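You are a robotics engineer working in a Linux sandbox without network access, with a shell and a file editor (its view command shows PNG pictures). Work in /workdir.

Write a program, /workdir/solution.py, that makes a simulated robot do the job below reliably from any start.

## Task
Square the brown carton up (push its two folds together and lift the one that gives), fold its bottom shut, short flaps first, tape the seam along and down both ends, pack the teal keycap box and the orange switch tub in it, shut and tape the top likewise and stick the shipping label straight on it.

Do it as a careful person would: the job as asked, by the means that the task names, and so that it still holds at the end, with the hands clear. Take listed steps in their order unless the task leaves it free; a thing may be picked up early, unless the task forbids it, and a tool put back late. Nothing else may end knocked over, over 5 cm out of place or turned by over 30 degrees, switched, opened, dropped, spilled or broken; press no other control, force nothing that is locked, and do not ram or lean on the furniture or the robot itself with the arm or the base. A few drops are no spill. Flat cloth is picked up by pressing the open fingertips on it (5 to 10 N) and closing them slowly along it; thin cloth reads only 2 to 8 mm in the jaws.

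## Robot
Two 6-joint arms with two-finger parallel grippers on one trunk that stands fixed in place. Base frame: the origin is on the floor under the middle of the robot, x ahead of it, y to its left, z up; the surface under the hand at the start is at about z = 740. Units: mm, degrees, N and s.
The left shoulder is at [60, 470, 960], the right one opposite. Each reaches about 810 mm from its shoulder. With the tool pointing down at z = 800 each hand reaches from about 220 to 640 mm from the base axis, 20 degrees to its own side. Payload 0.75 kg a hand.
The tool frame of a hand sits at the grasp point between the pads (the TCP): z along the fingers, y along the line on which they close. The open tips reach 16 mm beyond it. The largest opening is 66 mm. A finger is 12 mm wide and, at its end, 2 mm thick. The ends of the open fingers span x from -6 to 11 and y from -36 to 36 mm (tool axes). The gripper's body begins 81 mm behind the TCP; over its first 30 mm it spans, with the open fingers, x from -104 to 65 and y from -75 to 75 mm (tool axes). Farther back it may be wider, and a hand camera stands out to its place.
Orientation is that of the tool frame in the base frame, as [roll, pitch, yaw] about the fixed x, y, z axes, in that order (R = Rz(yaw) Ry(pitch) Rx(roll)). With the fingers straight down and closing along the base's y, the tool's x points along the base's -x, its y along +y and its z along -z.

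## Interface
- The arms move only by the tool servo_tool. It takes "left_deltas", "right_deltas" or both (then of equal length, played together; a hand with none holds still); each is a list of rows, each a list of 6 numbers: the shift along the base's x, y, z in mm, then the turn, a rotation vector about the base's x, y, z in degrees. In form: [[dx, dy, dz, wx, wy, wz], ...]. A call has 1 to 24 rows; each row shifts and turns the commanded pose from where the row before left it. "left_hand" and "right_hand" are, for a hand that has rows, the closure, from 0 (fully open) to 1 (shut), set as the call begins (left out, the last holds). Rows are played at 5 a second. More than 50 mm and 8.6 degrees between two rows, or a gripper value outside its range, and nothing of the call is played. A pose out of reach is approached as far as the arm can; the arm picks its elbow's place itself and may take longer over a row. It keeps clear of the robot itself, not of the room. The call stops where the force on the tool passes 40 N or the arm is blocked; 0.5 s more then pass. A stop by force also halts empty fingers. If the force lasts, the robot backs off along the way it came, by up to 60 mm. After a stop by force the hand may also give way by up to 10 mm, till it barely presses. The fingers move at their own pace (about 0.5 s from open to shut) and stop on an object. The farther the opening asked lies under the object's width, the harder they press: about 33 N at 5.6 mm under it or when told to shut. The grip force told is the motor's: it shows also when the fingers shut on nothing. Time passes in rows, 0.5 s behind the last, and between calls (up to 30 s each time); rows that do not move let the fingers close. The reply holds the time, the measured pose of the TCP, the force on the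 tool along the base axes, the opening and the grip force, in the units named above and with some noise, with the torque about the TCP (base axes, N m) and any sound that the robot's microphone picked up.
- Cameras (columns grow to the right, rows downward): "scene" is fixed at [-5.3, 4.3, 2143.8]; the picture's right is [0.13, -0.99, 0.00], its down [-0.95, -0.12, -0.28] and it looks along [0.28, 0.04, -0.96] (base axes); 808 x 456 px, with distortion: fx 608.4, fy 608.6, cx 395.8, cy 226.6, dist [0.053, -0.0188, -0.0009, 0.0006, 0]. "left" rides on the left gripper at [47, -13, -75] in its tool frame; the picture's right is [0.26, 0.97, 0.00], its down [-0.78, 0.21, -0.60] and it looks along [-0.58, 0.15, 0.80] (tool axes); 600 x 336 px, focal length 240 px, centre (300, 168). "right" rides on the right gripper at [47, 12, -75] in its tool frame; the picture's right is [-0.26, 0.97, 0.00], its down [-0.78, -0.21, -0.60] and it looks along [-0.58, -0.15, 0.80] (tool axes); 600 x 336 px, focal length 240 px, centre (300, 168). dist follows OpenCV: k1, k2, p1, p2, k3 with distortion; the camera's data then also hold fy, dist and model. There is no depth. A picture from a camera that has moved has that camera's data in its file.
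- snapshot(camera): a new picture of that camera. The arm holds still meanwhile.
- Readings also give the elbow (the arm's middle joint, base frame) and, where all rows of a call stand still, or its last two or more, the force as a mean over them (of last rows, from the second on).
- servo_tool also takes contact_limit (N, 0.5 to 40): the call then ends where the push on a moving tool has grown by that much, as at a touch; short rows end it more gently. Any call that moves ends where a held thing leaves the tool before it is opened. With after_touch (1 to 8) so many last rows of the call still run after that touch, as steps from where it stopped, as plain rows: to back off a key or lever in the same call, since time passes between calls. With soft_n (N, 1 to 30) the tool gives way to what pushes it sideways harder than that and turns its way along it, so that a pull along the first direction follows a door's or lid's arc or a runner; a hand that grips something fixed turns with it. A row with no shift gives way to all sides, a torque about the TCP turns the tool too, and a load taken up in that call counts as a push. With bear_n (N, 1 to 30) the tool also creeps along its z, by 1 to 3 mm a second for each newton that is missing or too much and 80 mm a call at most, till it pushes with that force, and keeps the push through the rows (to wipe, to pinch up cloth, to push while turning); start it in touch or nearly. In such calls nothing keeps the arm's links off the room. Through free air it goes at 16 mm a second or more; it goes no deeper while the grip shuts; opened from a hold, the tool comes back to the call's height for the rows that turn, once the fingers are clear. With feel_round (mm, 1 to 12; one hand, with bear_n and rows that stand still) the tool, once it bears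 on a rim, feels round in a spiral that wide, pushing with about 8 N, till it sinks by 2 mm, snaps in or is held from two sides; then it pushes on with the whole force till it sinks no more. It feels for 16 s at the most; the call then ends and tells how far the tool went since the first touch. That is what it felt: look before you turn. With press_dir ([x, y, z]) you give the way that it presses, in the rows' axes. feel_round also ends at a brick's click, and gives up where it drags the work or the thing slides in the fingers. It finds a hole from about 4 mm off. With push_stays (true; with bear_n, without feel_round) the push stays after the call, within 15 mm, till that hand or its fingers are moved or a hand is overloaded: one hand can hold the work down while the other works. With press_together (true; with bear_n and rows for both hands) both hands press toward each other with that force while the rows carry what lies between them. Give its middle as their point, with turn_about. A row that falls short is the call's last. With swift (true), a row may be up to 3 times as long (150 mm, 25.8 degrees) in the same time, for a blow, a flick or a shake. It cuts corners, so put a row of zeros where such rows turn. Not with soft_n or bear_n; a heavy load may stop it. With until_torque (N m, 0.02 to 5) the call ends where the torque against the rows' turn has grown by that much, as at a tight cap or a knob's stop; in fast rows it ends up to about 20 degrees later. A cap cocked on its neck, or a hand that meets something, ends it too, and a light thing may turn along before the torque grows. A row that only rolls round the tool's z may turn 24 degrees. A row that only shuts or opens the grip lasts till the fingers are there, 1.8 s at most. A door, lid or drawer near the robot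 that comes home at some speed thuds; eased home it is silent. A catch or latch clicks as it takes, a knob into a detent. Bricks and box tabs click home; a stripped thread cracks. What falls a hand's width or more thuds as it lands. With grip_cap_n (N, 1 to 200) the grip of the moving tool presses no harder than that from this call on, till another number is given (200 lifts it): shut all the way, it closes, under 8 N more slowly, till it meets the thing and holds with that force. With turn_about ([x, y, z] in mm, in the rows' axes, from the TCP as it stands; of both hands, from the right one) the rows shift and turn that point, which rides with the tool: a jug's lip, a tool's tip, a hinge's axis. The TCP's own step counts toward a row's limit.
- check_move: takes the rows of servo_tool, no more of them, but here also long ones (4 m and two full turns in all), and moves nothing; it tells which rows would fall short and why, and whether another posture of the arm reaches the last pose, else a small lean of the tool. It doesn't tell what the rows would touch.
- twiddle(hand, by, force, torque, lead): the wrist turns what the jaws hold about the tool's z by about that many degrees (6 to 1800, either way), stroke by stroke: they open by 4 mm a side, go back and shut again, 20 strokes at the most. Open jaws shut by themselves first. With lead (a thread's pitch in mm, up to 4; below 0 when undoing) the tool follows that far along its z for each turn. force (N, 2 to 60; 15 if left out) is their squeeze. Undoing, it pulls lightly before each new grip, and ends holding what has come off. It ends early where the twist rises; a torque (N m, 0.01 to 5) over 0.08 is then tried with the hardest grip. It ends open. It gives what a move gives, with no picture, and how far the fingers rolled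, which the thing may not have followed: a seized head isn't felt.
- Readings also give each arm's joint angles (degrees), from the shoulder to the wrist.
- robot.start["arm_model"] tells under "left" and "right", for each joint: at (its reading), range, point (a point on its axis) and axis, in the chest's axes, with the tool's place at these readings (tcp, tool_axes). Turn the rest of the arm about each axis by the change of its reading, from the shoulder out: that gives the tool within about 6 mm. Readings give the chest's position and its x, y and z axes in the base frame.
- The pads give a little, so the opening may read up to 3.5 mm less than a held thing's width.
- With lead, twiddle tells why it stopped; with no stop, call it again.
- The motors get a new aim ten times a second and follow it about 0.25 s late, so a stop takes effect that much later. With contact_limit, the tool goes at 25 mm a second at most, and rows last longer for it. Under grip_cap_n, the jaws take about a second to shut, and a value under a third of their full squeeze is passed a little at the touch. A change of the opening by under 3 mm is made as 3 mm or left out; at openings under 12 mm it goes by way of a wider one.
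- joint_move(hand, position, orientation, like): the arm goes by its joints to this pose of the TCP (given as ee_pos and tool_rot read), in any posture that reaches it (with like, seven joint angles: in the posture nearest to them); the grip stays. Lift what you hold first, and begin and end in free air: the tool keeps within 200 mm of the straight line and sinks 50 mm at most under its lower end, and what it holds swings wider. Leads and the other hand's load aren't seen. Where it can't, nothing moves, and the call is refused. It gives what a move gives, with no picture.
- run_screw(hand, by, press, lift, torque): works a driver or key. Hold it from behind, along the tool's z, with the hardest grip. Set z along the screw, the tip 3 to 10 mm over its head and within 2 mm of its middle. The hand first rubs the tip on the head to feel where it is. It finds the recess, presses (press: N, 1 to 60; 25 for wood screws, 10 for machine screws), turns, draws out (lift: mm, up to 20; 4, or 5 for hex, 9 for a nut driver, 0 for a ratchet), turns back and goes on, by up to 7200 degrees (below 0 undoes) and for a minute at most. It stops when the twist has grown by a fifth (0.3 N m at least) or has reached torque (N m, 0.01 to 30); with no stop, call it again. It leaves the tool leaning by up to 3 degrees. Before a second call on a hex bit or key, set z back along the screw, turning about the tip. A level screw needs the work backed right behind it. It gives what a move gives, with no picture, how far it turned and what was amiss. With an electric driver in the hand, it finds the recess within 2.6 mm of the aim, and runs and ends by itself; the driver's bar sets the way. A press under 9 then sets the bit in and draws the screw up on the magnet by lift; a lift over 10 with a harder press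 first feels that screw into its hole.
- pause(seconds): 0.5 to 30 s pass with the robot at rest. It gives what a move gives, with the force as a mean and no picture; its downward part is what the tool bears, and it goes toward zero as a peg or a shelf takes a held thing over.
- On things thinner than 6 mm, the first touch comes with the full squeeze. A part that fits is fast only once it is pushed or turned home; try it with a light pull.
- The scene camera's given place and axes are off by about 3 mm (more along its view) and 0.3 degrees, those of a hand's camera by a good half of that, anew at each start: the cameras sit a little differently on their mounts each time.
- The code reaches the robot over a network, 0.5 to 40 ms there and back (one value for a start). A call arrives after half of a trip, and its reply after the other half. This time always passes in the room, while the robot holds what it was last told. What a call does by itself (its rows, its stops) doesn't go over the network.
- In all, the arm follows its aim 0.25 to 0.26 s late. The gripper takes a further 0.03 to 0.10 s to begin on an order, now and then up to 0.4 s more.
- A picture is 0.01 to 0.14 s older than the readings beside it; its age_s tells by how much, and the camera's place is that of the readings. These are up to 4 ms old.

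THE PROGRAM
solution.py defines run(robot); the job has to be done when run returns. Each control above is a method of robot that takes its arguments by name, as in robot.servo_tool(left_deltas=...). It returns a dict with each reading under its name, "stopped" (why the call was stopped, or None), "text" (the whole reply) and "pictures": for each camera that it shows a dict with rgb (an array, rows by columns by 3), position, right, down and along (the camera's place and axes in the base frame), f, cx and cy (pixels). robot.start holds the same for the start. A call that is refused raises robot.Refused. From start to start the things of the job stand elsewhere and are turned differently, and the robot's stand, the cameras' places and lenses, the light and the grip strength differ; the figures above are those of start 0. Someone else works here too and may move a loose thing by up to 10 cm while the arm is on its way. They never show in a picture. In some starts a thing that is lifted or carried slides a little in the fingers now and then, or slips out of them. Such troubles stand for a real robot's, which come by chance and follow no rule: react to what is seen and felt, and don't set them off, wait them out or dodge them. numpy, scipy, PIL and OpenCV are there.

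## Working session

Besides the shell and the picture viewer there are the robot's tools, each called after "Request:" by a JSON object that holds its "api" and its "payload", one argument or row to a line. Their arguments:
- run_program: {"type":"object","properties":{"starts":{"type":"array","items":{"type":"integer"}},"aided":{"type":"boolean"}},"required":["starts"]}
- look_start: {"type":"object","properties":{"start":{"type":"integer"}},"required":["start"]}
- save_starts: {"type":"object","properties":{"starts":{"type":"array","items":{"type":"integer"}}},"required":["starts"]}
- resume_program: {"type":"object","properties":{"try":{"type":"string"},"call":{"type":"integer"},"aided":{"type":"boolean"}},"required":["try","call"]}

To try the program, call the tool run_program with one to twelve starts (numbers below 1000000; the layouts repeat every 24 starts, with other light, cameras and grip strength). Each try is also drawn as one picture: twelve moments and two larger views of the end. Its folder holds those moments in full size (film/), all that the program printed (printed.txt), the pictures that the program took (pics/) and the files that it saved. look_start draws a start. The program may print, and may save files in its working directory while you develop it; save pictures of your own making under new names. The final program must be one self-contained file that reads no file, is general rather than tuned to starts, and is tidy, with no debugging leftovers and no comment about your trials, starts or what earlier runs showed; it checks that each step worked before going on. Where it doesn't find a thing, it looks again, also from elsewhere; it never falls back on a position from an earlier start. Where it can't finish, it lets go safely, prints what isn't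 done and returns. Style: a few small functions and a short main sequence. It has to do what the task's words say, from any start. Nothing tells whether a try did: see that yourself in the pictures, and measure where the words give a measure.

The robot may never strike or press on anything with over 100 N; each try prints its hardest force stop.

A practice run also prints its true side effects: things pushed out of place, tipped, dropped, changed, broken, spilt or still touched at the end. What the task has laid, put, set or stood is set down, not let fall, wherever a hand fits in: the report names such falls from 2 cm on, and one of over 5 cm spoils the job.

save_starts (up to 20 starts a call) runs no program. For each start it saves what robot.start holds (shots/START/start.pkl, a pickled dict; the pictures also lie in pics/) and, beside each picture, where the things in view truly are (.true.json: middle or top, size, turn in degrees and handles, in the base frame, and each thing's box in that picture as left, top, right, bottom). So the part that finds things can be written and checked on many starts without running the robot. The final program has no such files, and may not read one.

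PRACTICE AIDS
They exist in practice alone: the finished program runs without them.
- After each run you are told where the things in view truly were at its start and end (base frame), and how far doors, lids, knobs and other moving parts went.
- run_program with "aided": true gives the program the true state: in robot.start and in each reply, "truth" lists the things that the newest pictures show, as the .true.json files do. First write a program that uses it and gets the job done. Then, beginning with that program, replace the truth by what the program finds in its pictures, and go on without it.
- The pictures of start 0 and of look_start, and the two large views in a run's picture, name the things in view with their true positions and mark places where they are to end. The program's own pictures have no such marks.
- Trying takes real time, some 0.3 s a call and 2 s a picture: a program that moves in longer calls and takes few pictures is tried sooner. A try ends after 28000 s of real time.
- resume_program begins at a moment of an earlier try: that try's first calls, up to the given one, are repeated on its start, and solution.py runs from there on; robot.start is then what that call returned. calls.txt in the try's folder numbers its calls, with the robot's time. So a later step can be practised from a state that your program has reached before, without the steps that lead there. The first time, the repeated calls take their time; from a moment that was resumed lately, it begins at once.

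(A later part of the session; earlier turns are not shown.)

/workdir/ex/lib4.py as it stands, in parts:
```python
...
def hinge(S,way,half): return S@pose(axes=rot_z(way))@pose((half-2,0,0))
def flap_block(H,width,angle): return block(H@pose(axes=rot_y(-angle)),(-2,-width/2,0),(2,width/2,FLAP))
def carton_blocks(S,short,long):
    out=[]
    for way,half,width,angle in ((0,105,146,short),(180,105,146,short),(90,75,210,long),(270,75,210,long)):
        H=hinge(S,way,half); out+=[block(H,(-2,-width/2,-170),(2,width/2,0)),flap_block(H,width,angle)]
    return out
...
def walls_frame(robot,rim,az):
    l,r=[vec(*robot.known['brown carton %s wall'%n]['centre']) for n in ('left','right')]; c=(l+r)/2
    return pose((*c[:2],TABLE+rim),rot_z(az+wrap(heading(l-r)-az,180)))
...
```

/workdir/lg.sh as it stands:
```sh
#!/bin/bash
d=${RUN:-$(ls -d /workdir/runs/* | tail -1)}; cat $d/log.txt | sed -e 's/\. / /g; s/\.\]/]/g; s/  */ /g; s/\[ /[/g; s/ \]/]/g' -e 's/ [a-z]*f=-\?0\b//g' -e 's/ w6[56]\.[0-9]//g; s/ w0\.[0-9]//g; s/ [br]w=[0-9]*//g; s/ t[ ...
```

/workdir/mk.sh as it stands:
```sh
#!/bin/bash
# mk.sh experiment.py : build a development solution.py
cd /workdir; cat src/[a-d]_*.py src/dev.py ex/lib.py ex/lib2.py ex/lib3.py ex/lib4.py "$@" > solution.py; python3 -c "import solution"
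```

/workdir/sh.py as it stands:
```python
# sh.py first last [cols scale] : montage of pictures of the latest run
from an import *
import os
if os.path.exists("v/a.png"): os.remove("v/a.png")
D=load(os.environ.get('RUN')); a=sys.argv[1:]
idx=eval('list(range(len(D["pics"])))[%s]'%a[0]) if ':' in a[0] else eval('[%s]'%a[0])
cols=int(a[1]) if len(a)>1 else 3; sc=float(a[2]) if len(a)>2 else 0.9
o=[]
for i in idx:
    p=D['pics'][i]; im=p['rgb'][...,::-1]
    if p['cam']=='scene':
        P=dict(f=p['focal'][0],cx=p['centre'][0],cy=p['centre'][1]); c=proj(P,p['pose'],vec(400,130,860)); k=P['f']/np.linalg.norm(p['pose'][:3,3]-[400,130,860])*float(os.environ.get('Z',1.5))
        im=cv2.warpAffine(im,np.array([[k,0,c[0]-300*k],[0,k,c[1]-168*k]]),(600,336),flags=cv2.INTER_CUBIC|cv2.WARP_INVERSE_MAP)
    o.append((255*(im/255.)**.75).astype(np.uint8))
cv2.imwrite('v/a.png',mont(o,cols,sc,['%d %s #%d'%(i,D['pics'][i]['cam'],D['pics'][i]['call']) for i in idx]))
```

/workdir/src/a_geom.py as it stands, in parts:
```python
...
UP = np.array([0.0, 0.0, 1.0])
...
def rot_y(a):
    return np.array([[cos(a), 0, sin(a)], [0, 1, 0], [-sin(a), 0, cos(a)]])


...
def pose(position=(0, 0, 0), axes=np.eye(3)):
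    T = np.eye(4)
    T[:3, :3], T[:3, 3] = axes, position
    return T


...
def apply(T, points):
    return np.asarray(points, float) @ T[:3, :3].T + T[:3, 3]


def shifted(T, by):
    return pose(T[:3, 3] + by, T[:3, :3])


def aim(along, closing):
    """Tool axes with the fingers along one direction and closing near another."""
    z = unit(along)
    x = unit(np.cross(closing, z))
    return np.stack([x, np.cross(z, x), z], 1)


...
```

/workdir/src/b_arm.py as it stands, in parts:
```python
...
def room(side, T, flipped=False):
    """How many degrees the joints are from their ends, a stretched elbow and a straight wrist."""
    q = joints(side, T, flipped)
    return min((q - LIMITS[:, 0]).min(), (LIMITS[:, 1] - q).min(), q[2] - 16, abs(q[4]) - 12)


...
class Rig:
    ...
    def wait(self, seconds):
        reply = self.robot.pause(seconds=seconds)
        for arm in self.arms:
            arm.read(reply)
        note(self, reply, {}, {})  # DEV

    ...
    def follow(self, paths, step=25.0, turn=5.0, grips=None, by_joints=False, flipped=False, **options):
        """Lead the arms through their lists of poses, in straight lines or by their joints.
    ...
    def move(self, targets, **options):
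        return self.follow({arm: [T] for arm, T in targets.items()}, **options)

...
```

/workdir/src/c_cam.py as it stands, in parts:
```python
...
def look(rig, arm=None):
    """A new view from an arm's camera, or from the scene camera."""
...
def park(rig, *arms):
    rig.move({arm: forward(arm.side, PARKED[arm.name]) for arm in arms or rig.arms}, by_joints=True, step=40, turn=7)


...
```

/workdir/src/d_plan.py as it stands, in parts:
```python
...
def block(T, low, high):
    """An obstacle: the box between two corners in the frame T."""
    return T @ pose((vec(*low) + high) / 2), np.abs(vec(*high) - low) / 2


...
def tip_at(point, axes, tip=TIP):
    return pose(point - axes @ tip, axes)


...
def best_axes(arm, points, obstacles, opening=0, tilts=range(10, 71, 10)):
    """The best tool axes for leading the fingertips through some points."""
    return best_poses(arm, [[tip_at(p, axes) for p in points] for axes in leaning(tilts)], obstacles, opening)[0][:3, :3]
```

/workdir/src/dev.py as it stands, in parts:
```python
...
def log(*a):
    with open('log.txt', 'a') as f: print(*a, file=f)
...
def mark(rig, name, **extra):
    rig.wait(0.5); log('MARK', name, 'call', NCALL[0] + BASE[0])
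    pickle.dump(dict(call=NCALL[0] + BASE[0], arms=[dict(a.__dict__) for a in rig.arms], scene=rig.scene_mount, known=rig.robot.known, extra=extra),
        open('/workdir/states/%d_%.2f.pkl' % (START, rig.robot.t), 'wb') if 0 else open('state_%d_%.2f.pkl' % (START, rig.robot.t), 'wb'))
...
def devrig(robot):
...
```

```bash
cd /workdir; cat src/c_cam.py ex/lib.py ex/lib2.py ex/lib3.py ex/e4.py; cat an.py lay.py
```

```text
# ---------------------------------------------------------------- pictures

class View:
    """A picture and the pose of the camera that took it."""

    def __init__(self, data, arm=None, q=None):
        u, _, vt = np.linalg.svd(np.stack([data["right"], data["down"], data["along"]], 1))
        self.given = self.pose = pose(data["position"], u @ vt)
        self.rgb = np.ascontiguousarray(data["rgb"])
        self.focal = vec(data["f"], data.get("fy", data["f"]))
        self.centre = vec(data["cx"], data["cy"])
        self.dist = np.array(data.get("dist", np.zeros(5)), float)
        self.arm, self.q = arm, q

    def place(self, offsets, mount):
        """The camera's pose under a calibration of its arm (if it has one) and its mount."""
        if self.arm is None:
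            return self.given @ mount
        on_tool = inverse(forward(self.arm.side, self.q)) @ self.given
        return forward(self.arm.side, self.q + offsets) @ on_tool @ mount

    def project(self, points):
        c = apply(inverse(self.pose), points)
        depth = np.maximum(c[..., 2], 1e-3)
        x, y = c[..., 0] / depth, c[..., 1] / depth
        k1, k2, p1, p2, k3 = self.dist
        r = np.minimum(x * x + y * y, 2)
        gain = 1 + r * (k1 + r * (k2 + r * k3))
        bent = [x * gain + 2 * p1 * x * y + p2 * (r + 2 * x * x), y * gain + p1 * (r + 2 * y * y) + 2 * p2 * x * y]
        return np.stack(bent, -1) * self.focal + self.centre

    def rays(self, pixels):
        """Unit rays through pixels, in the camera's axes."""
        flat = ((np.reshape(pixels, (-1, 2)) - self.centre) / self.focal).reshape(-1, 1, 2)
        flat = cv2.undistortPoints(flat, np.eye(3), self.dist).reshape(-1, 2)
        rays = np.c_[flat, np.ones(len(flat))]
        return rays / np.linalg.norm(rays, axis=1, keepdims=True)

    def sample(self, image, points):
        """The image's values where a grid of points shows; zero outside the picture."""
        pixels = np.clip(self.project(points), -1e4, 1e4).astype(np.float32)
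        return cv2.remap(image, pixels[..., 0], pixels[..., 1], cv2.INTER_LINEAR)


def grid(low, high, height, cell):
    """Points of a level rectangle, x along the columns and y along the rows."""
    x, y = np.meshgrid(np.arange(low[0], high[0], cell), np.arange(low[1], high[1], cell))
    return np.stack([x, y, np.full_like(x, height, dtype=float)], -1)


# ---------------------------------------------------------------- calibration

PRINTED_LEVELS = TABLE + vec(32, 62, 75)  # the printed tops of the keycap box, the tub and the label
ARM_SPREAD = vec(1, .5, .7, 3, 2, 3, 1.3, 1.3, 1.0, .17, .17, .17)
SCENE_SPREAD = vec(2.5, 2.5, 4, .25, .25, .25)


def features(view):
    """Rays, rough places and descriptors of the marks that a view shows on the table."""
    low, height = vec(200, -450), TABLE + 40
    points = grid(low, (850, 650), height, 1.0)
    gray = cv2.cvtColor(view.rgb, cv2.COLOR_RGB2GRAY)
    seen = cv2.erode(view.sample(np.ones_like(gray), points), np.ones((9, 9), np.uint8))
    sift = cv2.SIFT_create(contrastThreshold=0.015, enable_precise_upscale=True)
    top = view.sample(gray, points)
    marks = list({mark.pt: mark for mark in sift.detect(top, seen)}.values())
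    for mark in marks:
        mark.angle = 0
    marks, descriptors = sift.compute(top, marks)
    if len(marks) < 2:
        return None
    places = np.c_[np.array([mark.pt for mark in marks]) + low, np.full(len(marks), height)]
    return view.rays(view.project(places)), places, descriptors


def matches(views):
    """For each mark that two views share: the views' numbers and their rays to it."""
    found, pairs = [features(view) for view in views], []
    for i, j in itertools.combinations(range(len(views)), 2):
        if found[i] is None or found[j] is None:
            continue
        (rays_i, at_i, text_i), (rays_j, at_j, text_j) = found[i], found[j]
        for best, second in cv2.BFMatcher().knnMatch(text_i, text_j, k=2):
            a, b = best.queryIdx, best.trainIdx
            if best.distance < min(0.7 * second.distance, 220) and np.linalg.norm(at_i[a] - at_j[b]) < 120:
                pairs.append((i, j, rays_i[a], rays_j[b]))
    if len(pairs) < 150:
        raise Failed("the cameras show too little to calibrate the arms")
    return [np.array(column) for column in zip(*pairs)]


def meeting(poses, i, j, rays_i, rays_j):
    """How far pairs of rays miss (pixels), at what height they meet, and pixels per mm of that height."""
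    a = np.einsum("nij,nj->ni", poses[i, :3, :3], rays_i)
    b = np.einsum("nij,nj->ni", poses[j, :3, :3], rays_j)
    base = poses[j, :3, 3] - poses[i, :3, 3]
    across_a, across_b = np.cross(base, a), np.cross(base, b)
    miss = 240 * (across_a * b).sum(1) / np.sqrt((across_a ** 2 + across_b ** 2).sum(1) + 1e-9)
    c = (a * b).sum(1)
    far = ((base * a).sum(1) - c * (base * b).sum(1)) / (1 - c * c + 1e-6)
    return miss, poses[i, 2, 3] + far * a[:, 2], 120 * np.sqrt(np.maximum(1 - c * c, 0)) / np.maximum(far, 100)


def soft(errors, scale):
    """Residuals that count outliers little."""
    return np.sign(errors) * np.sqrt(np.log1p((errors / scale) ** 2))


def adjust(views):
    """Joint offsets and camera mounts under which the views agree; also the share of marks that do."""
    pairs = matches(views)
    spread = np.r_[ARM_SPREAD, ARM_SPREAD, SCENE_SPREAD]

    def split(x):
        parts = {"left": x[:12], "right": x[12:24], "scene": np.r_[np.zeros(6), x[24:]]}
        return {name: (part[:6], pose(part[6:9], rot(part[9:]))) for name, part in parts.items()}

    def meet(x):
        found = split(x)
        return meeting(np.array([v.place(*found[v.arm.name if v.arm else "scene"]) for v in views]), *pairs)

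    def errors(x, scale, levels, printed):
        miss, height, gain = meet(x)
        return np.r_[soft(miss, scale), soft(((height - levels) * gain)[printed], scale), x / spread * 3]

    x = np.zeros(len(spread))
    for scale, band in ((20, 0), (5, 0), (1.5, 0), (1, 6), (0.5, 3)):
        miss, height, _ = meet(x)
        levels = PRINTED_LEVELS[np.abs(height[:, None] - PRINTED_LEVELS).argmin(1)]
        printed = (np.abs(height - levels) < band) & (np.abs(miss) < 1.5)
        x = least_squares(errors, x, args=(scale, levels, printed), x_scale=spread, max_nfev=15).x
    return split(x), np.mean(np.abs(meet(x)[0]) < 1.5)


CALIBRATION_POSTURES = {
    "left": [(13, -18, 130, 55, 62, -121), (-3, 10, 121, 64, 57, -99), (33, 46, 42, 0, 106, -60),
             (50, 45, 50, 6, 57, -43), (36, 6, 121, 54, 29, -42), (10, 11, 100, 48, 77, -34),
             (70, 13, 91, -29, 58, 25), (65, 46, 42, -10, 84, 46), (44, 50, 45, 44, 69, 69)],
    "right": [(7, -22, 146, 60, 45, -129), (20, 38, 68, 36, 87, -111), (66, 5, 97, -23, 67, -53),
              (41, 37, 58, -11, 86, -52), (6, 1, 116, 43, 70, -16), (59, 10, 109, -22, 31, 52),
              (40, 36, 47, 23, 92, 36), (10, 8, 99, 53, 66, 37), (39, 17, 106, 69, 28, 54)]}
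PARKED = {"left": vec(5, -25, 118, 0, 80, 0), "right": vec(-25, -25, 125, 0, 75, 0)}


def look(rig, arm=None):
    """A new view from an arm's camera, or from the scene camera."""
    name = arm.name if arm else "scene"
    view = View(rig.robot.snapshot(camera=name)["pictures"][name], arm, arm.q if arm else None)
    view.pose = view.place(arm.offsets, arm.mount) if arm else view.place(None, rig.scene_mount)
    keep(rig, view)  # DEV
    return view


def park(rig, *arms):
    rig.move({arm: forward(arm.side, PARKED[arm.name]) for arm in arms or rig.arms}, by_joints=True, step=40, turn=7)


def calibrate(rig):
    """Find out how far the joints read wrong, from pictures of the table. Returns the pictures."""
    park(rig)
    views = [look(rig)]
    for arm in rig.arms:
        for q in CALIBRATION_POSTURES[arm.name]:
            rig.move({arm: forward(arm.side, q)}, by_joints=True, step=40, turn=7)
            rig.wait(0.5)
            views.append(look(rig, arm))
        park(rig, arm)
    found, agreeing = adjust(views)
    if agreeing < 0.4:
        raise Failed("the arms could not be calibrated")
    rig.scene_mount = found["scene"][1]
    for arm in rig.arms:
        arm.offsets, arm.mount = found[arm.name]
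    for view in views:
        view.pose = view.place(*found[view.arm.name if view.arm else "scene"])
    return views
def best(arm, Ts):
    return max(Ts, key=lambda T: min(room(arm.side, T), 25) - 0.01 * abs(joints(arm.side, T)[5]))
def grasps(arm, p, closing, tilts=(0, 10, 20, 30, 40)):
    for t in tilts:
        c = [pose(p, rot(unit(closing) * t * s) @ aim(-UP, np.array(closing) * f)) for s in (1, -1) for f in (1, -1)]
        c = [T for T in c if room(arm.side, T) > 10 and room(arm.side, shifted(T, 100 * UP)) > 5]
        if c: return min(c, key=lambda T: abs(joints(arm.side, T)[5]))
def carry(rig, arm, G, H):
    rig.move({arm: shifted(G, 110 * UP)}, by_joints=True, grips={arm: 66}); rig.move({arm: shifted(G, 50 * UP)}); rig.settle(arm)
    rig.move({arm: G}, step=15); rig.grip({arm: 0}); rig.move({arm: shifted(G, 100 * UP)})
    rig.move({arm: shifted(H, 100 * UP)}, by_joints=True); rig.move({arm: shifted(H, 0 * UP)}, step=15); rig.grip({arm: 66}); rig.move({arm: shifted(H, 110 * UP)})
def aside(rig, robot):
    R = rig.right
    t = robot.known['teal keycap box']; G = grasps(R, vec(*t['centre'][:2], 762), rot_z(t['yaw'])[:, 1])
    carry(rig, R, G, pose((450, -340, 762), rot_z(wrap(-t['yaw'], 180)) @ G[:3, :3]))
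    t = robot.known['orange switch tub']; p = vec(*t['centre'][:2], 785); G = grasps(R, p, np.cross(UP, unit((p - shoulder(-1)) * [1, 1, 0])))
    carry(rig, R, G, pose((500, -420, 785), G[:3, :3]))
def drag(rig,robot,goal,yaw):
    L,R=rig.arms
    c,u,v=cframe(robot); F=pose(c,rot_z(heading(u))); G=pose(goal,rot_z(yaw))
    H=tipat([75,0,12],aim(-UP,[-1,0,0]))
    rig.move({L:shifted(F@H,60*UP)},by_joints=True); rig.move({L:shifted(F@H,8*UP)}); rig.settle(L)
    rig.move({L:shifted(F@H,-6*UP)},step=6)
    rig.move({L:shifted(G@H,-6*UP)},step=15,turn=4); rig.move({L:shifted(G@H,80*UP)})
def need(robot,name,lo,hi=999):
    if not lo<=robot.known['brown carton '+name]['now']<=hi: raise Failed(name)
def frame_of(robot):
    c,u,v=cframe(robot); return pose(c,rot_z(heading(u)))
def wall_frame(robot):
    t=robot.known['brown carton']; return pose((*t['centre'][:2],TABLE),rot_z(t['yaw']))
def hand(F, point, along, closing, tip=(2.5,0,16)):
    axes=aim(along,closing)
    return F@pose(np.array(point,float)-axes@tip,axes)
def force(F,*f): return F[:3,:3]@vec(*f)
TIP=vec(2.5,0,16); PAD=vec(2.5,-33,16)
def stop_pose(F,gap,z,tilt=25): return hand(F,(-107-gap,0,z),(sin(tilt),0,-cos(tilt)),(-1,0,0))
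def lift_pose(F,rad,th,z):
    late=max(0,th-30)/60; tilt=20-13*late
    return hand(F,(105+rad*cos(th),0,rad*sin(th)+z*(1-late)),(-sin(tilt),.55*late,-cos(tilt)),(-1,0,0),PAD)
def tips(rig): return np.array([apply(rig.left.pose,TIP),apply(rig.right.pose,PAD)])
def square_up(rig,F,want=vec(3.0,8),push=21,finish=True):
    L,R=rig.arms
    both=lambda gap,z,f=0,down=0,th=0,rad=149,tilt=25:{L:(stop_pose(F,gap,z[0],tilt),force(F,f,0,-down)),R:(lift_pose(F,rad+gap,th,z[1]),force(F,-f,0,-down))}
    rig.move(both(16,(90,90)),by_joints=True,grips={L:0,R:66}); rig.move(both(16,(10,10)))
    rig.move(both(16,(-3,-3),0,2),step=5); floor=tips(rig)[:,2]; z=floor-TABLE+want; log('floor',floor)
    for attempt in range(5):
        rig.move(both(12,z+10)); rig.move(both(6,z),step=5); rig.move(both(0,z,3),step=4)
        rig.move(both(0,z,push)); miss=floor+want-tips(rig)[:,2]; span=np.linalg.norm(np.diff(tips(rig),axis=0)); log('miss',miss,'span',round(span,1))
        if np.abs(miss).max()<1.8:
            rig.move(both(0,z,push,th=9),step=5,batch=1)
            for th,f in ((16,push*.8),(28,push*.5)): rig.move(both(0,z,f,th=th,rad=147,tilt=25+th/4),step=10,batch=1)
            gain=span-np.linalg.norm(np.diff(tips(rig),axis=0)); log('gain',round(gain,1),rig.robot.known['brown carton left wall']['now'])
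            if 5<gain<25: break
            rig.move(both(0,z,5),step=10)
        else: z=z+miss
        rig.move(both(0,z)); rig.move(both(12,z+2),step=6)
    else: raise Failed('square')
    way=[both(0,z,f,th=th,rad=rad,tilt=25+th/4) for th,rad,f in [(45,145,5),(60,145,3),(75,145,2),(90,146,2)]]
    rig.follow({a:[w[a] for w in way] for a in rig.arms},step=8)
    rig.move({R:(lift_pose(F,140,90,0),force(F,-2,0,-12))})
    rig.move({L:stop_pose(F,35,70,48)})
def lock(rig,F):
    L,R=rig.arms
    def arc(ph,rad=52,z=45):
        a=5+ph/4.5
        return hand(F,(-105+rad*sin(ph)-7*cos(ph),-45-rad*cos(ph)-7*sin(ph),z),(cos(a)*sin(60),sin(a)*sin(60),-cos(60)),(-1,0,0))
    rig.move({L:shifted(arc(0),force(F,-30,0,40))},by_joints=True); rig.move({L:shifted(arc(0),force(F,-12,0,0))})
    rig.follow({L:[(arc(p),3*force(F,cos(p),sin(p),0)*min(1,p/30)) for p in range(0,91,15)]},step=10,batch=6)
    look(rig)
    rig.follow({L:[arc(60),arc(30),arc(10),shifted(arc(0),force(F,-30,0,40))]},step=15)
    rig.move({R:shifted(R.pose,force(F,10,0,20))},step=8); rig.move({R:shifted(R.pose,force(F,40,0,50))})
def steer(rig,F,G):
    L,R=rig.arms
    def tip(F,arm,z):
        p=apply(F,(-30 if arm is L else 180,0,z)); r=unit((p-shoulder(arm.side))*[1,1,0])
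        return hand(np.eye(4),p,r*sin(15)-UP*cos(15),np.cross(UP,r))
    rig.move({a:tip(F,a,70) for a in rig.arms},by_joints=True,grips={L:0,R:0})
    rig.move({a:tip(F,a,16) for a in rig.arms}); rig.move({a:(tip(F,a,8),-5*UP) for a in rig.arms},step=5)
    row=difference(F,G)
    rig.follow({a:[(tip(stepped(F,row*k/4),a,8),-5*UP+2*unit(tip(G,a,8)[:3,3]-tip(F,a,8)[:3,3])) for k in range(1,5)] for a in rig.arms},step=10)
    rig.move({a:tip(G,a,70) for a in rig.arms})
ROLLER=vec(142,-51,30)
def gun_frame(robot):
    t=robot.known['blue tape gun']; return pose((*t['centre'][:2],TABLE),rot_z(t['yaw']))
def gun_at(centre,d,a):
    x=-cos(a)*UP-sin(a)*d; z=np.cross(UP,d); R=np.stack([x,np.cross(z,x),z],1)
    return pose(np.array(centre,float)-R@ROLLER,R)
def gun_grip(flip,x=-35,z=26,tilt=0): return pose((x,-17,z),rot_y(tilt)@aim(-UP,(0,flip,0)))
def peekpose(arm,eye,at):
    z=unit(np.array(at,float)-eye); x=unit(np.cross(z,UP))
    return max((camlook(arm,np.array(eye,float),at,rot(z*r)@x) for r in range(0,360,15)),key=lambda T:min(room(arm.side,T),25)+.02*T[2,3]-3*T[2,0])
def gunstate(rig):
    t=rig.robot.known['blue tape gun']; log('GUN',*[t[k] for k in ('centre','yaw','tilt','handles')], {n:v for n,v in rig.robot.known.items() if 'tape' in n and 'gun' not in n})
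def gun_true(robot):
    t=robot.known['blue tape gun']; return np.array(t['centre']),np.array(t['handles'][0])
def grip_true(rig,H):
    """slip about the closing axis from the truth"""
    c,h=gun_true(rig.robot); T=rig.left.pose
    f=lambda p:(apply(T@inverse(pose((0,0,0),rot_y(p[0])))@inverse(shifted(H,(p[1],0,p[2]))),[(0,0,29),(-93,-17,29)])-[c,h]).ravel()
    r=least_squares(lambda p:np.r_[f(p),p[1]*.3,p[2]*.3],[0,0,0]); log('slip',r.x,r.fun); p=r.x
    return shifted(H,(p[1],0,p[2]))@pose((0,0,0),rot_y(p[0]))
def main(robot):
    rig=devrig(robot); L,R=rig.arms
    drag(rig,robot,vec(410,90,TABLE),-90); F=frame_of(robot)
    steer(rig,F,pose((400,60,TABLE),rot_z(-100))); F=frame_of(robot)
    mark(rig,'placed'); square_up(rig,F); look(rig); need(robot,'left wall',80); mark(rig,'square')
    lock(rig,wall_frame(robot)); look(rig); mark(rig,'locked')
    F=wall_frame(robot); B=F@pose((15,0,92))
    roll(rig,B,0,-90,70,apply(F,(15,0,121))); mark(rig,'stands')
import sys,pickle,glob,cv2,numpy as np
exec(open('/workdir/src/a_geom.py').read())
np.set_printoptions(suppress=True, linewidth=200, precision=1)
from mont import mont
def campose(P):
    u,_,vt=np.linalg.svd(np.stack([P['right'],P['down'],P['along']],1)); return pose(P['position'],u@vt)
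def proj(P,T,X):
    c=apply(inverse(T),X); z=np.maximum(c[...,2],1e-3); x=c[...,0]/z; y=c[...,1]/z
    if 'dist' in P:
        k1,k2,p1,p2,k3=P['dist']; r=np.minimum(x*x+y*y,2); g=1+k1*r+k2*r*r+k3*r**3
        x,y=x*g+2*p1*x*y+p2*(r+2*x*x),y*g+p1*(r+2*y*y)+2*p2*x*y
    return np.stack([x*P['f']+P['cx'],y*P.get('fy',P['f'])+P['cy']],-1)
def rect(P,T,F,x0,x1,y0,y1,z,res,grid=10):
    xs=np.arange(x0,x1,res); ys=np.arange(y1,y0,-res)
    X=np.stack(list(np.meshgrid(xs,ys))+[np.full((len(ys),len(xs)),float(z))],-1)
    uv=proj(P,T,apply(F,X)).astype(np.float32)
    im=cv2.remap(P['rgb'][...,::-1],uv[...,0],uv[...,1],cv2.INTER_CUBIC); im=(255*(im/255.)**.6).astype(np.uint8)
    if grid:
        for x in range(int(np.ceil(x0/grid))*grid,x1,grid):
            for y in range(int(np.ceil(y0/grid))*grid,y1,grid): cv2.circle(im,(int((x-x0)/res),int((y1-y)/res)),1,(0,255,0),-1)
            if x%(2*grid)==0: cv2.putText(im,str(x),(int((x-x0)/res)-8,12),0,.4,(0,0,255))
        for y in range(int(np.ceil(y0/grid))*grid,y1,grid):
            if y%(2*grid)==0: cv2.putText(im,str(y),(0,int((y1-y)/res)+4),0,.4,(0,0,255))
    return im
def last(n=1): return sorted(glob.glob('/workdir/runs/*'))[-n]
def load(d=None): return pickle.load(open((d or last())+'/dump.pkl','rb'))
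from an import *
import json
def things(s):
    T={}
    for f in glob.glob(f'shots/{s}/pics/*.true.json'):
        for t in json.load(open(f))['things']: T[t['name']]=t
    return T
if __name__=='__main__':
  o=[]
  for s in range(24):
    st=pickle.load(open(f'shots/{s}/start.pkl','rb')); P=st['pictures']['scene']; T=things(s)
    im=rect(P,campose(P),pose((0,0,0),rot_z(-90)),-700,520,120,800,740,3.6,0)
    px=lambda p:(int((700-p[1])/3.6),int((800-p[0])/3.6))
    def box(c,sz,yaw,col):
        R=rot_z(yaw)[:2,:2]; cv2.polylines(im,[np.array([px(np.array(c[:2])+R@(np.array(sz[:2])/2*k)) for k in([1,1],[1,-1],[-1,-1],[-1,1])])],True,col,1)
    for n,col in(('teal keycap box',(255,255,0)),('orange switch tub',(0,128,255)),('label feeder',(0,0,0)),('shipping label',(255,255,255)),('blue tape gun',(255,0,0))):
        if n in T: box(T[n]['centre'],T[n]['size'],T[n]['yaw'],col)
    t=T['brown carton inside']; u=rot_z(t['yaw'])[:,0]; v=np.cross(UP,u); c=np.array(t['top'])+40*v
    box(c+75*u,(360,241),t['yaw'],(0,0,255)); cv2.circle(im,px(c+255*u),4,(0,255,0),-1); cv2.circle(im,px((380,0)),3,(255,0,255),-1)
    o.append(im); print(s,(c+75*u)[:2].round(),t['yaw'],end=' | ')
  cv2.imwrite('v/a.png',mont(o,5,1,list(range(24))))
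  print(things(0)['blue tape gun'])
```

View /workdir/start0/pics/000_scene.png

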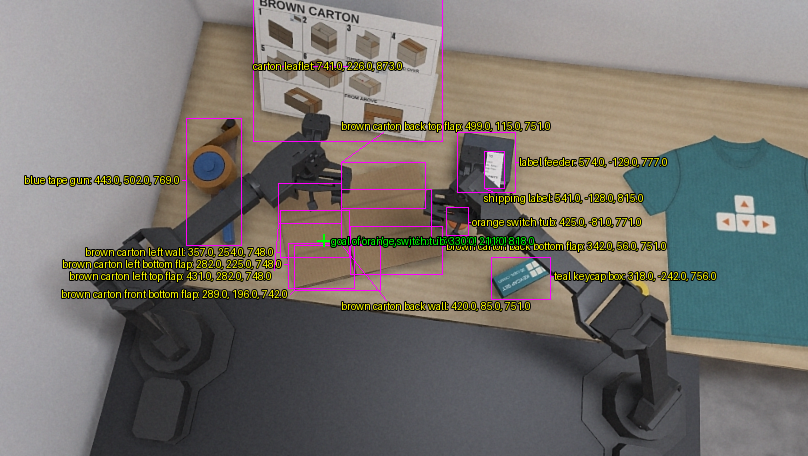

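```bash
cd /workdir; cat >> src/d_plan.py <<'EOF'


def hand_blocks(T, opening=0):
    """A hand as an obstacle."""
    wide = opening / 2 + 22
    return [block(T, (-20, -wide, -73), (20, wide, 0)), block(T, (-22, -77, -97), (22, 77, -71)),
            block(T, (0, -28, -97), (65, 28, -68)), block(T, (-124, -26, -145), (0, 26, -92)),
            block(T, (-42, -42, -230), (42, 42, -97))]
EOF
cat > ex/e7.py <<'EOF'
def on_flap(H,angle,radius=52,along=0,off=4): return apply(H@pose(axes=rot_y(-angle)),(off,along,radius))
def flap_force(H,angle,f): return -f*(H[:3,:3]@rot_y(-angle))[:,0]
def shut(rig,S,short=0):
    L,R=rig.arms
    far,near,left,right=hinge(S,0,105),hinge(S,180,105),hinge(S,90,75),hinge(S,270,75)
    ex,ey=S[:3,0],S[:3,1]
    A=aim(-UP,ex); y=20
    W=lambda p:tip_at(p,A)
    wedge=[W(on_flap(far,k,55,y,6)+35*ex) for k in np.linspace(short,90,6)]
    inside=W(apply(S,(0,y,-6)))
    log('room',[round(room(1,T)) for T in wedge+[inside]])
    angles=np.linspace(short,102,6)
    ax=best_axes(R,[on_flap(near,k,45) for k in (short,102)]+[on_flap(near,short,45,0,35)+40*UP],[carton_blocks(S,short,0),carton_blocks(S,102,0)+hand_blocks(inside,66),[]])
    rig.move({L:shifted(wedge[0],25*ex+60*UP),R:tip_at(on_flap(near,short,45,0,30)+50*UP,ax)},by_joints=True,grips={L:66,R:0})
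    rig.move({L:shifted(wedge[0],20*ex+10*UP),R:tip_at(on_flap(near,short,45,0,25),ax)})
    rig.follow({L:wedge,R:[(tip_at(on_flap(near,k,45),ax),flap_force(near,k,2*min(1,k/30))) for k in angles]},step=10,batch=6); look(rig)
    rig.move({L:W(apply(S,(0,y,5)))},step=12); rig.move({L:(inside,-2*UP)},step=5); look(rig)
    rig.move({R:tip_at(on_flap(near,80,40,0,30),ax)},step=12); rig.move({R:tip_at(on_flap(near,40,45,0,60)+40*UP,ax)}); look(rig); look(rig,R)
    mark(rig,'wedged')
    x=-50
    ax=best_axes(R,[on_flap(right,k,52,x) for k in (0,65,90)]+[on_flap(right,0,52,x,30)+50*UP],[carton_blocks(S,90,0)[:6]+[flap_block(right,210,k)]+hand_blocks(inside,66)*(k<90) for k in (0,65,90)]+[[]])
    P=lambda k,off=4,z=0,f=0:(tip_at(on_flap(right,k,52,x,off)+z*UP,ax),flap_force(right,k,f))
    rig.move({R:P(0,30,50)},by_joints=True); rig.move({R:P(0,25)})
    rig.follow({R:[P(k,f=2*min(1,k/30)) for k in np.linspace(0,60,5)]},step=8,batch=3); look(rig)
    rig.move({L:shifted(inside,95*UP)},step=15); look(rig)
    rig.move({L:W(on_flap(left,0,52,0,35)+45*UP)})
    rig.follow({R:[P(k,f=3) for k in (75,90)]},step=8); look(rig)
    rig.move({L:W(on_flap(left,0,52,0,35))})
    rig.follow({L:[(W(on_flap(left,k,52,0,8)),flap_force(left,k,2*min(1,k/30))) for k in np.linspace(0,60,5)]},step=8,batch=3); look(rig)
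    rig.move({R:P(70,20)},step=10); rig.move({R:P(0,30,50)})
    rig.follow({L:[(W(on_flap(left,k,52,0,4)),flap_force(left,k,3)) for k in (75,90)]},step=8,batch=3); look(rig)
    rig.move({L:W(on_flap(left,50,52,0,60))},step=10); park(rig); look(rig)
def main(robot):
    rig=devrig(robot); L,R=rig.arms; look(rig)
    shut(rig,walls_frame(robot,166,35),40); mark(rig,'shut')
EOF
./mk.sh ex/e7.py; ls runs | tail -3
```

```text
030_start9
031_start9
032_start9
```

Request:
{"api": "resume_program", "payload": {
  "try": "032_start9",
  "call": 123,
  "aided": true
}}

```text
start 9: the program ran to its end; ended at 244 s after 44 calls; force stops 2, the hardest at 44 N; side effects: none; picture: runs/033_start9/film.png
truly, at the start (base frame, mm): teal keycap box middle [364.0, -174.0, 756.0], turned 49.0 degrees; brown carton inside top [472.0, 248.0, 818.0], turned -95.0 degrees; orange switch tub middle [513.0, -202.0, 771.0], turned -179.0 degrees; shipping label middle [604.0, -105.0, 815.0], turned -90.0 degrees; brown carton right bottom flap middle [417.0, 72.0, 744.0], turned to -0.0 degrees (shut 90.0, open 0.0); brown carton back bottom flap middle [415.0, 103.0, 751.0], turned to 0.0 degrees (shut 90.0, open 0.0); brown carton front bottom flap middle [428.0, 252.0, 742.0], turned to 0.0 degrees (shut 90.0, open 0.0); brown carton left bottom flap middle [434.0, 282.0, 748.0], turned to 0.0 degrees (shut 90.0, open 0.0); brown carton back wall middle [499.0, 96.0, 751.0], turned to 178.0 degrees (shut 90.0, open 0.0); label feeder middle [637.0, -105.0, 777.0], turned -90.0 degrees; brown carton left wall middle [514.0, 275.0, 748.0], turned to 2.0 degrees (shut 90.0, open 0.0); brown carton back top flap middle [583.0, 89.0, 751.0], turned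 to 0.0 degrees (shut 90.0, open 0.0); brown carton front top flap middle [595.0, 238.0, 742.0], turned to 0.0 degrees (shut 90.0, open 0.0); brown carton left top flap middle [593.0, 269.0, 748.0], turned to 0.0 degrees (shut 90.0, open 0.0)
truly, at the end (base frame, mm): brown carton middle [424.0, 104.0, 861.0], turned 167.0 degrees; teal keycap box middle [447.0, -341.0, 756.0], turned 0.0 degrees; brown carton inside top [406.0, 29.0, 901.0], turned 167.0 degrees; orange switch tub middle [500.0, -419.0, 771.0], turned -179.0 degrees; shipping label middle [604.0, -105.0, 815.0], turned -90.0 degrees; sticker roll middle [416.0, -500.0, 752.0], turned 90.0 degrees; blue tape gun middle [480.0, 489.0, 769.0], turned 10.0 degrees; brown carton front bottom flap middle [424.0, 104.0, 945.0], turned to -0.0 degrees (shut 90.0, open 0.0); brown carton right bottom flap middle [328.0, 47.0, 926.0], turned to 52.1 degrees (shut 90.0, open 0.0); teal t-shirt middle [600.0, -755.0, 742.0], its own corners (two of the hem, then the upper outer ends) [[331.0, -586.0, 742.0], [350.0, -950.0, 743.0], [741.0, -1022.0, 743.0], [712.0, -474.0, 743.0]], the middle of its top edge [824.0, -743.0, 742.0], 100% lying open; brown carton right wall middle [299.0, 55.0, 861.0], turned to 87.3 degrees (shut 90.0, open 0.0)
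truly, parts that move: brown carton right bottom flap turns from 90 (shut) to 0 (open) degrees: -0 at the start, -0 to 102.9 on the way, 52.1 at the end; brown carton back bottom flap turns from 90 (shut) to 0 (open) degrees: 0 at the start, -4.4 to 3.1 on the way, 0.8 at the end; brown carton front bottom flap turns from 90 (shut) to 0 (open) degrees: 0 at the start, -9.6 to 6 on the way, -0 at the end; brown carton left bottom flap turns from 90 (shut) to 0 (open) degrees: 0 at the start, 0 to 117 on the way, 75 at the end; brown carton back wall turns from 90 (shut) to 0 (open) degrees: 178 at the start, 91.3 to 178 on the way, 92.7 at the end; brown carton left wall turns from 90 (shut) to 0 (open) degrees: 2 at the start, 2 to 88.7 on the way, 87.3 at the end; brown carton back top flap turns from 90 (shut) to 0 (open) degrees: 0 at the start, 0 to 19.2 on the way, 7 at the end; brown carton front top flap turns from 90 (shut) to 0 (open) degrees: 0 at the start, -12.7 to 1.4 on the way, -5.9 at the end
```

```bash
cd /workdir; ./lg.sh; python3 sh.py : 4 0.6
```

```text
#1 snap 0 scene C[357 122 861] y-145 t90 lbf=72 rbf=52 bbf=-1 lw=87 btf=1 
room [31, 32, 32, 32, 32, 32, 35]
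plan right 5 gap 8 [65 18 96 -26 31 158] [0.45, 0.45, -0.77]
#3 n10 l p[498 150 1030] e[3 2 2 0 -1 0] F[-9 8 -3] | r p[315 -9 1024] e[2 -1 3 0 0 0] F[-1 -7 -1] | C[357 122 861] y-145 t90 rbf=52 lbf=72 bbf=-1 lw=87 btf=1 
#4 n3 l p[493 147 979] e[1 1 1 0 -1 0] F[14 -12 3] | r p[316 -5 969] e[1 1 1 0 0 0] F[0 2 3] | C[357 122 861] y-145 t90 rbf=52 lbf=72 lw=87 bbf=-1 btf=1 
#5 n6 l p[462 125 947] e[7 5 19 0 -1 0] F[11 -10 1] | r p[346 12 933] e[2 -2 21 0 0 0] F[-4 -8 2] | C[358 124 861] y-145 t90 rbf=70 lbf=72 lw=87 bbf=-1 btf=1 
#6 n2 l p[458 122 930] e[3 3 2 0 -1 0] F[9 -7 2] | r p[349 16 918] e[5 1 6 1 0 0] F[2 2 6] | C[359 126 861] y-145 t90 rbf=88 lbf=81 lw=87 bbf=-1 
#7 snap 1 scene C[359 126 861] y-145 t90 rbf=88 lbf=82 lw=87 bbf=-1 
#8 n7 l p[392 76 929] e[5 4 2 0 -1 0] F[9 -8 2] | C[355 124 861] y-144 t90 rbf=92 lbf=83 bbf=-1 lw=87 
#9 n3 l p[392 75 921] e[4 3 5 0 -1 0] F[3 -2 5] | C[355 124 861] y-144 t90 rbf=92 lbf=90 bbf=-1 lw=87 btf=1 
#10 snap 2 scene C[355 124 861] y-144 t90 rbf=92 lbf=90 bbf=-1 lw=87 btf=1 
#11 n4 r p[339 7 954] e[3 -1 1 0 1 0] F[0 0 -5] | C[352 122 861] y-144 t90 rbf=87 lbf=91 bbf=-1 lw=87 btf=1 
#12 n4 r p[296 -21 1031] e[3 0 1 0 0 0] F[3 7 1] | C[352 122 861] y-144 t90 lbf=91 rbf=87 bbf=-1 lw=87 btf=1 
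#13 snap 3 scene C[352 122 861] y-144 t90 lbf=91 rbf=87 bbf=-1 lw=87 btf=1 
#14 snap 4 right C[352 122 861] y-144 t90 lbf=91 rbf=87 bbf=-1 lw=87 btf=1 
#15 n0 C[352 122 861] y-144 t90 lbf=91 rbf=87 bbf=-1 lw=87 btf=1 
MARK wedged call 138
plan right 18 gap 21 [38 21 93 57 46 4] [0.0, 0.77, -0.64]
#16 n19 r p[421 -68 1022] e[2 0 4 1 0 0] F[-6 -3 -1] | C[352 122 861] y-144 t90 lbf=91 rbf=87 bbf=-1 lw=87 btf=1 
#17 n3 r p[420 -64 972] e[3 0 4 0 0 0] F[1 1 4] | C[352 122 861] y-144 t90 bbf=-1 lbf=91 rbf=87 lw=87 btf=1 
#18 n3 r p[410 -51 970] e[33 -42 24 0 0 -1] F[-1 -4 1] | C[352 122 861] y-144 t90 lbf=91 rbf=87 lw=87 btf=1 
#19 n3 r p[394 -32 967] e[17 -24 21 0 0 0] F[-4 -6 1] | C[351 136 861] y-156 t90 bbf=3 lbf=91 rbf=75 lw=88 
#20 n3 r p[383 -15 957] e[6 -7 11 0 0 0] F[0 -4 2] | C[359 154 861] y-169 t90 bbf=2 lbf=92 rbf=56 lw=88 
#21 n2 r p[381 -9 947] e[4 -1 1 0 0 0] F[1 -2 4] | C[364 160 861] y-174 t90 bbf=1 lbf=92 rbf=54 lw=88 
#22 snap 5 scene C[364 160 861] y-174 t90 bbf=1 lbf=92 rbf=54 lw=88 
#23 n7 l p[387 73 1012] e[-1 1 1 0 -1 0] F[-7 10 -5] | C[364 163 861] y-175 t90 lbf=75 rbf=53 lw=87 
#24 snap 6 scene C[364 163 861] y-175 t90 lbf=75 rbf=53 lw=87 
#25 n4 l p[339 144 1017] e[2 1 -2 0 -1 0] F[5 -8 2] | C[364 163 861] y-175 t90 rbf=53 lbf=75 lw=87 
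#26 n4 r p[375 -1 921] e[3 0 1 0 0 0] F[2 1 4] | C[364 169 861] y-176 t90 lbf=75 rbf=53 lw=87 
#27 snap 7 scene C[364 169 861] y-176 t90 lbf=75 rbf=53 lw=87 
#28 n2 l p[339 138 999] e[2 -6 25 -2 -3 0] F[-1 -5 31] | C[364 169 861] y-176 t90 fbf=5 rbf=52 lbf=75 lw=88 
#29 n3 l p[352 131 998] e[-29 50 44 -1 -3 0] F[-14 15 21] | C[376 164 861] y-179 t90 fbf=5 rbf=52 lbf=75 btf=6 lw=88 ftf=-4 
#30 n3 l p[372 124 998] e[-9 42 43 0 -3 2] F[-12 19 19] | C[396 158 861] y176 t91 fbf=5 rbf=52 lbf=75 btf=13 lw=88 ftf=-5 
#31 n3 l p[391 116 997] e[10 34 42 0 -4 3] F[-12 24 22] | C[416 154 861] y169 t91 fbf=6 rbf=52 lbf=75 btf=18 lw=88 ltf=1 ftf=-5 
#32 n3 l p[410 111 997] e[29 30 42 0 -5 4] F[1 0 3] | STOP stopped in row 3 (left hand): the force on the tool passed its limit at 40 N (the readings C[436 148 861] y164 t91 bbf=1 fbf=5 rbf=52 lbf=75 
#33 snap 8 scene C[436 148 861] y164 t91 bbf=1 fbf=5 rbf=52 lbf=75 btf=12 lw=88 ltf=1 ftf=-3 
#34 n4 r p[400 -24 956] e[22 -15 3 0 0 -2] F[-1 0 -5] | C[436 148 861] y164 t91 bbf=1 fbf=5 rbf=52 lbf=75 lw=88 btf=12 ftf=-2 ltf=1 
#35 n4 r p[440 -85 1022] e[20 -17 4 0 0 -2] F[0 0 -5] | C[435 147 861] y164 t90 fbf=4 rbf=52 bbf=1 lbf=75 lw=88 ftf=-1 btf=8 ltf=1 
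#36 n3 l p[408 102 998] e[21 29 72 -2 -6 3] F[2 -1 9] | C[433 134 861] y164 t90 fbf=3 rbf=52 bbf=1 lbf=75 lw=88 ftf=-2 btf=9 ltf=1 
#37 n3 l p[405 92 997] e[18 20 71 -3 -6 3] F[-1 4 17] | C[431 128 861] y164 t90 fbf=5 rbf=52 bbf=1 lbf=75 lw=88 ftf=-6 btf=13 ltf=1 
#38 n3 l p[402 84 996] e[15 11 70 -4 -6 2] F[-10 17 23] | C[429 119 860] y164 t91 fbf=5 rbf=52 bbf=1 lbf=75 lw=88 ftf=-12 btf=19 ltf=1 
#39 n3 l p[403 79 998] e[15 7 72 -5 -6 2] F[-3 4 4] | STOP stopped in row 3 (left hand): the force on the tool passed its limit at 44 N (the readings C[430 114 860] y164 t91 fbf=5 rbf=52 bbf=1 lbf=75 
#40 snap 9 scene C[430 114 860] y164 t91 fbf=5 rbf=52 bbf=1 lbf=75 lw=88 ftf=-9 rtf=-1 btf=15 ltf=1 
#41 n6 l p[359 112 1012] e[1 -2 10 -2 -1 0] F[7 -8 2] | C[424 104 861] y167 t90 rbf=52 lbf=75 lw=87 ftf=-5 rtf=-1 btf=7 ltf=1 
#42 n16 l p[310 445 1052] e[0 -3 9 0 -2 0] F[4 -1 3] | r p[295 -586 996] e[18 -15 -10 -1 -1 -2] F[6 -1 2] | C[424 104 861] y167 t90 rbf=52 
#43 snap 10 scene C[424 104 861] y167 t90 rbf=52 
#44 n0 C[424 104 861] y167 t90 rbf=52 
MARK shut call 167
```

View /workdir/v/a.png

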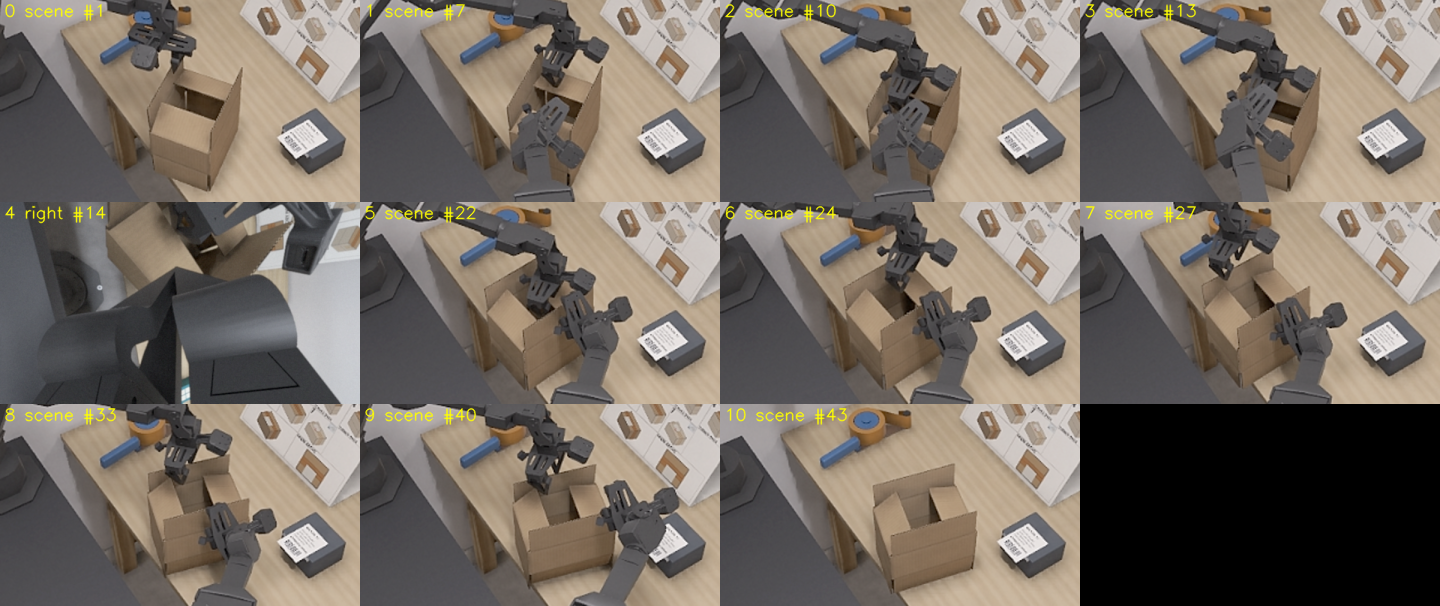

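```bash
cd /workdir; cat >> ex/lib4.py <<'EOF'
def on_flap(H,angle,radius=52,along=0,off=4): return apply(H@pose(axes=rot_y(-angle)),(off,along,radius))
def flap_force(H,angle,f): return -f*(H[:3,:3]@rot_y(-angle))[:,0]
EOF
cat > ex/e8.py <<'EOF'
def main(robot):
    rig=devrig(robot); L,R=rig.arms; look(rig)
    S=walls_frame(robot,166,35)
    H={L:hinge(S,0,105),R:hinge(S,180,105)}; ax={}; r=48
    for a in rig.arms:
        mid=block(H[a],(-400,-300,0),(-103,300,400))
        ax[a]=best_axes(a,[on_flap(H[a],k,r) for k in (90,150)]+[on_flap(H[a],50,r,0,30)],[carton_blocks(S,k,0)[4:]+[mid] for k in (90,150)]+[[]],tilts=(5,12,20))
    at=lambda k,off=4,f=0,z=0:{a:(tip_at(on_flap(H[a],k,r,0,off)+z*UP,ax[a]),flap_force(H[a],k,f)) for a in rig.arms}
    rig.move(at(50,30,0,50),by_joints=True,grips={L:0,R:0}); rig.move(at(50,25))
    for top in (120,135,150,165):
        rig.follow({a:[at(k,f=4)[a] for k in np.linspace(60,top,5)] for a in rig.arms},step=10); rig.wait(0.5); look(rig)
        rig.follow({a:[at(k)[a] for k in np.linspace(top,50,4)] for a in rig.arms},step=15); rig.wait(1); rig.wait(5)
    rig.move(at(50,30,0,70)); look(rig); mark(rig,'over')
EOF
./mk.sh ex/e8.py
```

```text
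(no output)
```

Request:
{"api": "resume_program", "payload": {
  "try": "032_start9",
  "call": 123,
  "aided": true
}}

```text
start 9: the program ran to its end; ended at 189 s after 1 calls; force stops 0; side effects: none; picture: runs/034_start9/film.png
truly, at the start (base frame, mm): teal keycap box middle [364.0, -174.0, 756.0], turned 49.0 degrees; brown carton inside top [472.0, 248.0, 818.0], turned -95.0 degrees; orange switch tub middle [513.0, -202.0, 771.0], turned -179.0 degrees; shipping label middle [604.0, -105.0, 815.0], turned -90.0 degrees; brown carton right bottom flap middle [417.0, 72.0, 744.0], turned to -0.0 degrees (shut 90.0, open 0.0); brown carton back bottom flap middle [415.0, 103.0, 751.0], turned to 0.0 degrees (shut 90.0, open 0.0); brown carton front bottom flap middle [428.0, 252.0, 742.0], turned to 0.0 degrees (shut 90.0, open 0.0); brown carton left bottom flap middle [434.0, 282.0, 748.0], turned to 0.0 degrees (shut 90.0, open 0.0); brown carton back wall middle [499.0, 96.0, 751.0], turned to 178.0 degrees (shut 90.0, open 0.0); label feeder middle [637.0, -105.0, 777.0], turned -90.0 degrees; brown carton left wall middle [514.0, 275.0, 748.0], turned to 2.0 degrees (shut 90.0, open 0.0); brown carton back top flap middle [583.0, 89.0, 751.0], turned to 0.0 degrees (shut 90.0, open 0.0); brown carton front top flap middle [595.0, 238.0, 742.0], turned to 0.0 degrees (shut 90.0, open 0.0); brown carton left top flap middle [593.0, 269.0, 748.0], turned to 0.0 degrees (shut 90.0, open 0.0)
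truly, at the end (base frame, mm): brown carton middle [357.0, 122.0, 861.0], turned -145.0 degrees; teal keycap box middle [447.0, -341.0, 756.0], turned 0.0 degrees; brown carton inside top [401.0, 60.0, 901.0], turned -145.0 degrees; orange switch tub middle [500.0, -419.0, 771.0], turned -179.0 degrees; shipping label middle [604.0, -105.0, 815.0], turned -90.0 degrees; brown carton front bottom flap middle [356.0, 123.0, 945.0], turned to -0.8 degrees (shut 90.0, open 0.0); brown carton left bottom flap middle [455.0, 99.0, 915.0], turned to 72.6 degrees (shut 90.0, open 0.0); brown carton right bottom flap middle [336.0, 12.0, 927.0], turned to 52.1 degrees (shut 90.0, open 0.0); brown carton back bottom flap middle [440.0, -8.0, 945.0], turned to -1.4 degrees (shut 90.0, open 0.0); brown carton left wall middle [485.0, 119.0, 861.0], turned to 87.1 degrees (shut 90.0, open 0.0); brown carton right wall middle [311.0, -4.0, 861.0], turned to 87.1 degrees (shut 90.0, open 0.0); brown carton back wall middle [439.0, -7.0, 861.0], turned to 92.9 degrees (shut 90.0, open 0.0); brown carton front top flap middle [357.0, 122.0, 778.0], turned to 0.4 degrees (shut 90.0, open 0.0); brown carton left top flap middle [485.0, 119.0, 782.0], turned to 0.0 degrees (shut 90.0, open 0.0); brown carton right top flap middle [310.0, -4.0, 782.0], turned to -0.0 degrees (shut 90.0, open 0.0); brown carton back top flap middle [439.0, -7.0, 778.0], turned to 1.0 degrees (shut 90.0, open 0.0)
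truly, parts that move: brown carton right bottom flap turns from 90 (shut) to 0 (open) degrees: -0 at the start, -0 to 52.1 on the way, 52.1 at the end; brown carton back bottom flap turns from 90 (shut) to 0 (open) degrees: 0 at the start, -1.4 to 0 on the way, -1.4 at the end; brown carton front bottom flap turns from 90 (shut) to 0 (open) degrees: 0 at the start, -0.8 to 0 on the way, -0.8 at the end; brown carton left bottom flap turns from 90 (shut) to 0 (open) degrees: 0 at the start, 0 to 72.6 on the way, 72.6 at the end; brown carton back wall turns from 90 (shut) to 0 (open) degrees: 178 at the start, 92.9 to 178 on the way, 92.9 at the end; brown carton left wall turns from 90 (shut) to 0 (open) degrees: 2 at the start, 2 to 87.1 on the way, 87.1 at the end; brown carton back top flap turns from 90 (shut) to 0 (open) degrees: 0 at the start, 0 to 1 on the way, 1 at the end; brown carton front top flap turns from 90 (shut) to 0 (open) degrees: 0 at the start, 0 to 0.4 on the way, 0.4 at the end
```

```bash
cd /workdir; ./lg.sh; python3 sh.py : 3 0.6
```

```text
#1 snap 0 scene C[357 122 861] y-145 t90 lbf=72 rbf=52 bbf=-1 lw=87 btf=1 
plan left 12 gap 14 [37 43 52 20 88 21] [-0.24, -0.24, -0.94]
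plan right 14 gap 17 [61 32 71 -7 58 139] [0.24, 0.24, -0.94]
[34 54.3 11.4 22 116.4 28.5]
FAILED the left arm does not reach [474 110 1024]
```

```bash
cd /workdir; sed -i 's/\[on_flap(H\[a\],50,r,0,30)\]/[on_flap(H[a],50,r,0,30)+30*UP]/; s/tilts=(5,12,20)/tilts=(10,20,28)/; s/at(50,30,0,50)/at(50,30,0,30)/; s/at(50,30,0,70)/at(50,30,0,30)/' ex/e8.py; ./mk.sh ex/e8.py
```

```text
(no output)
```

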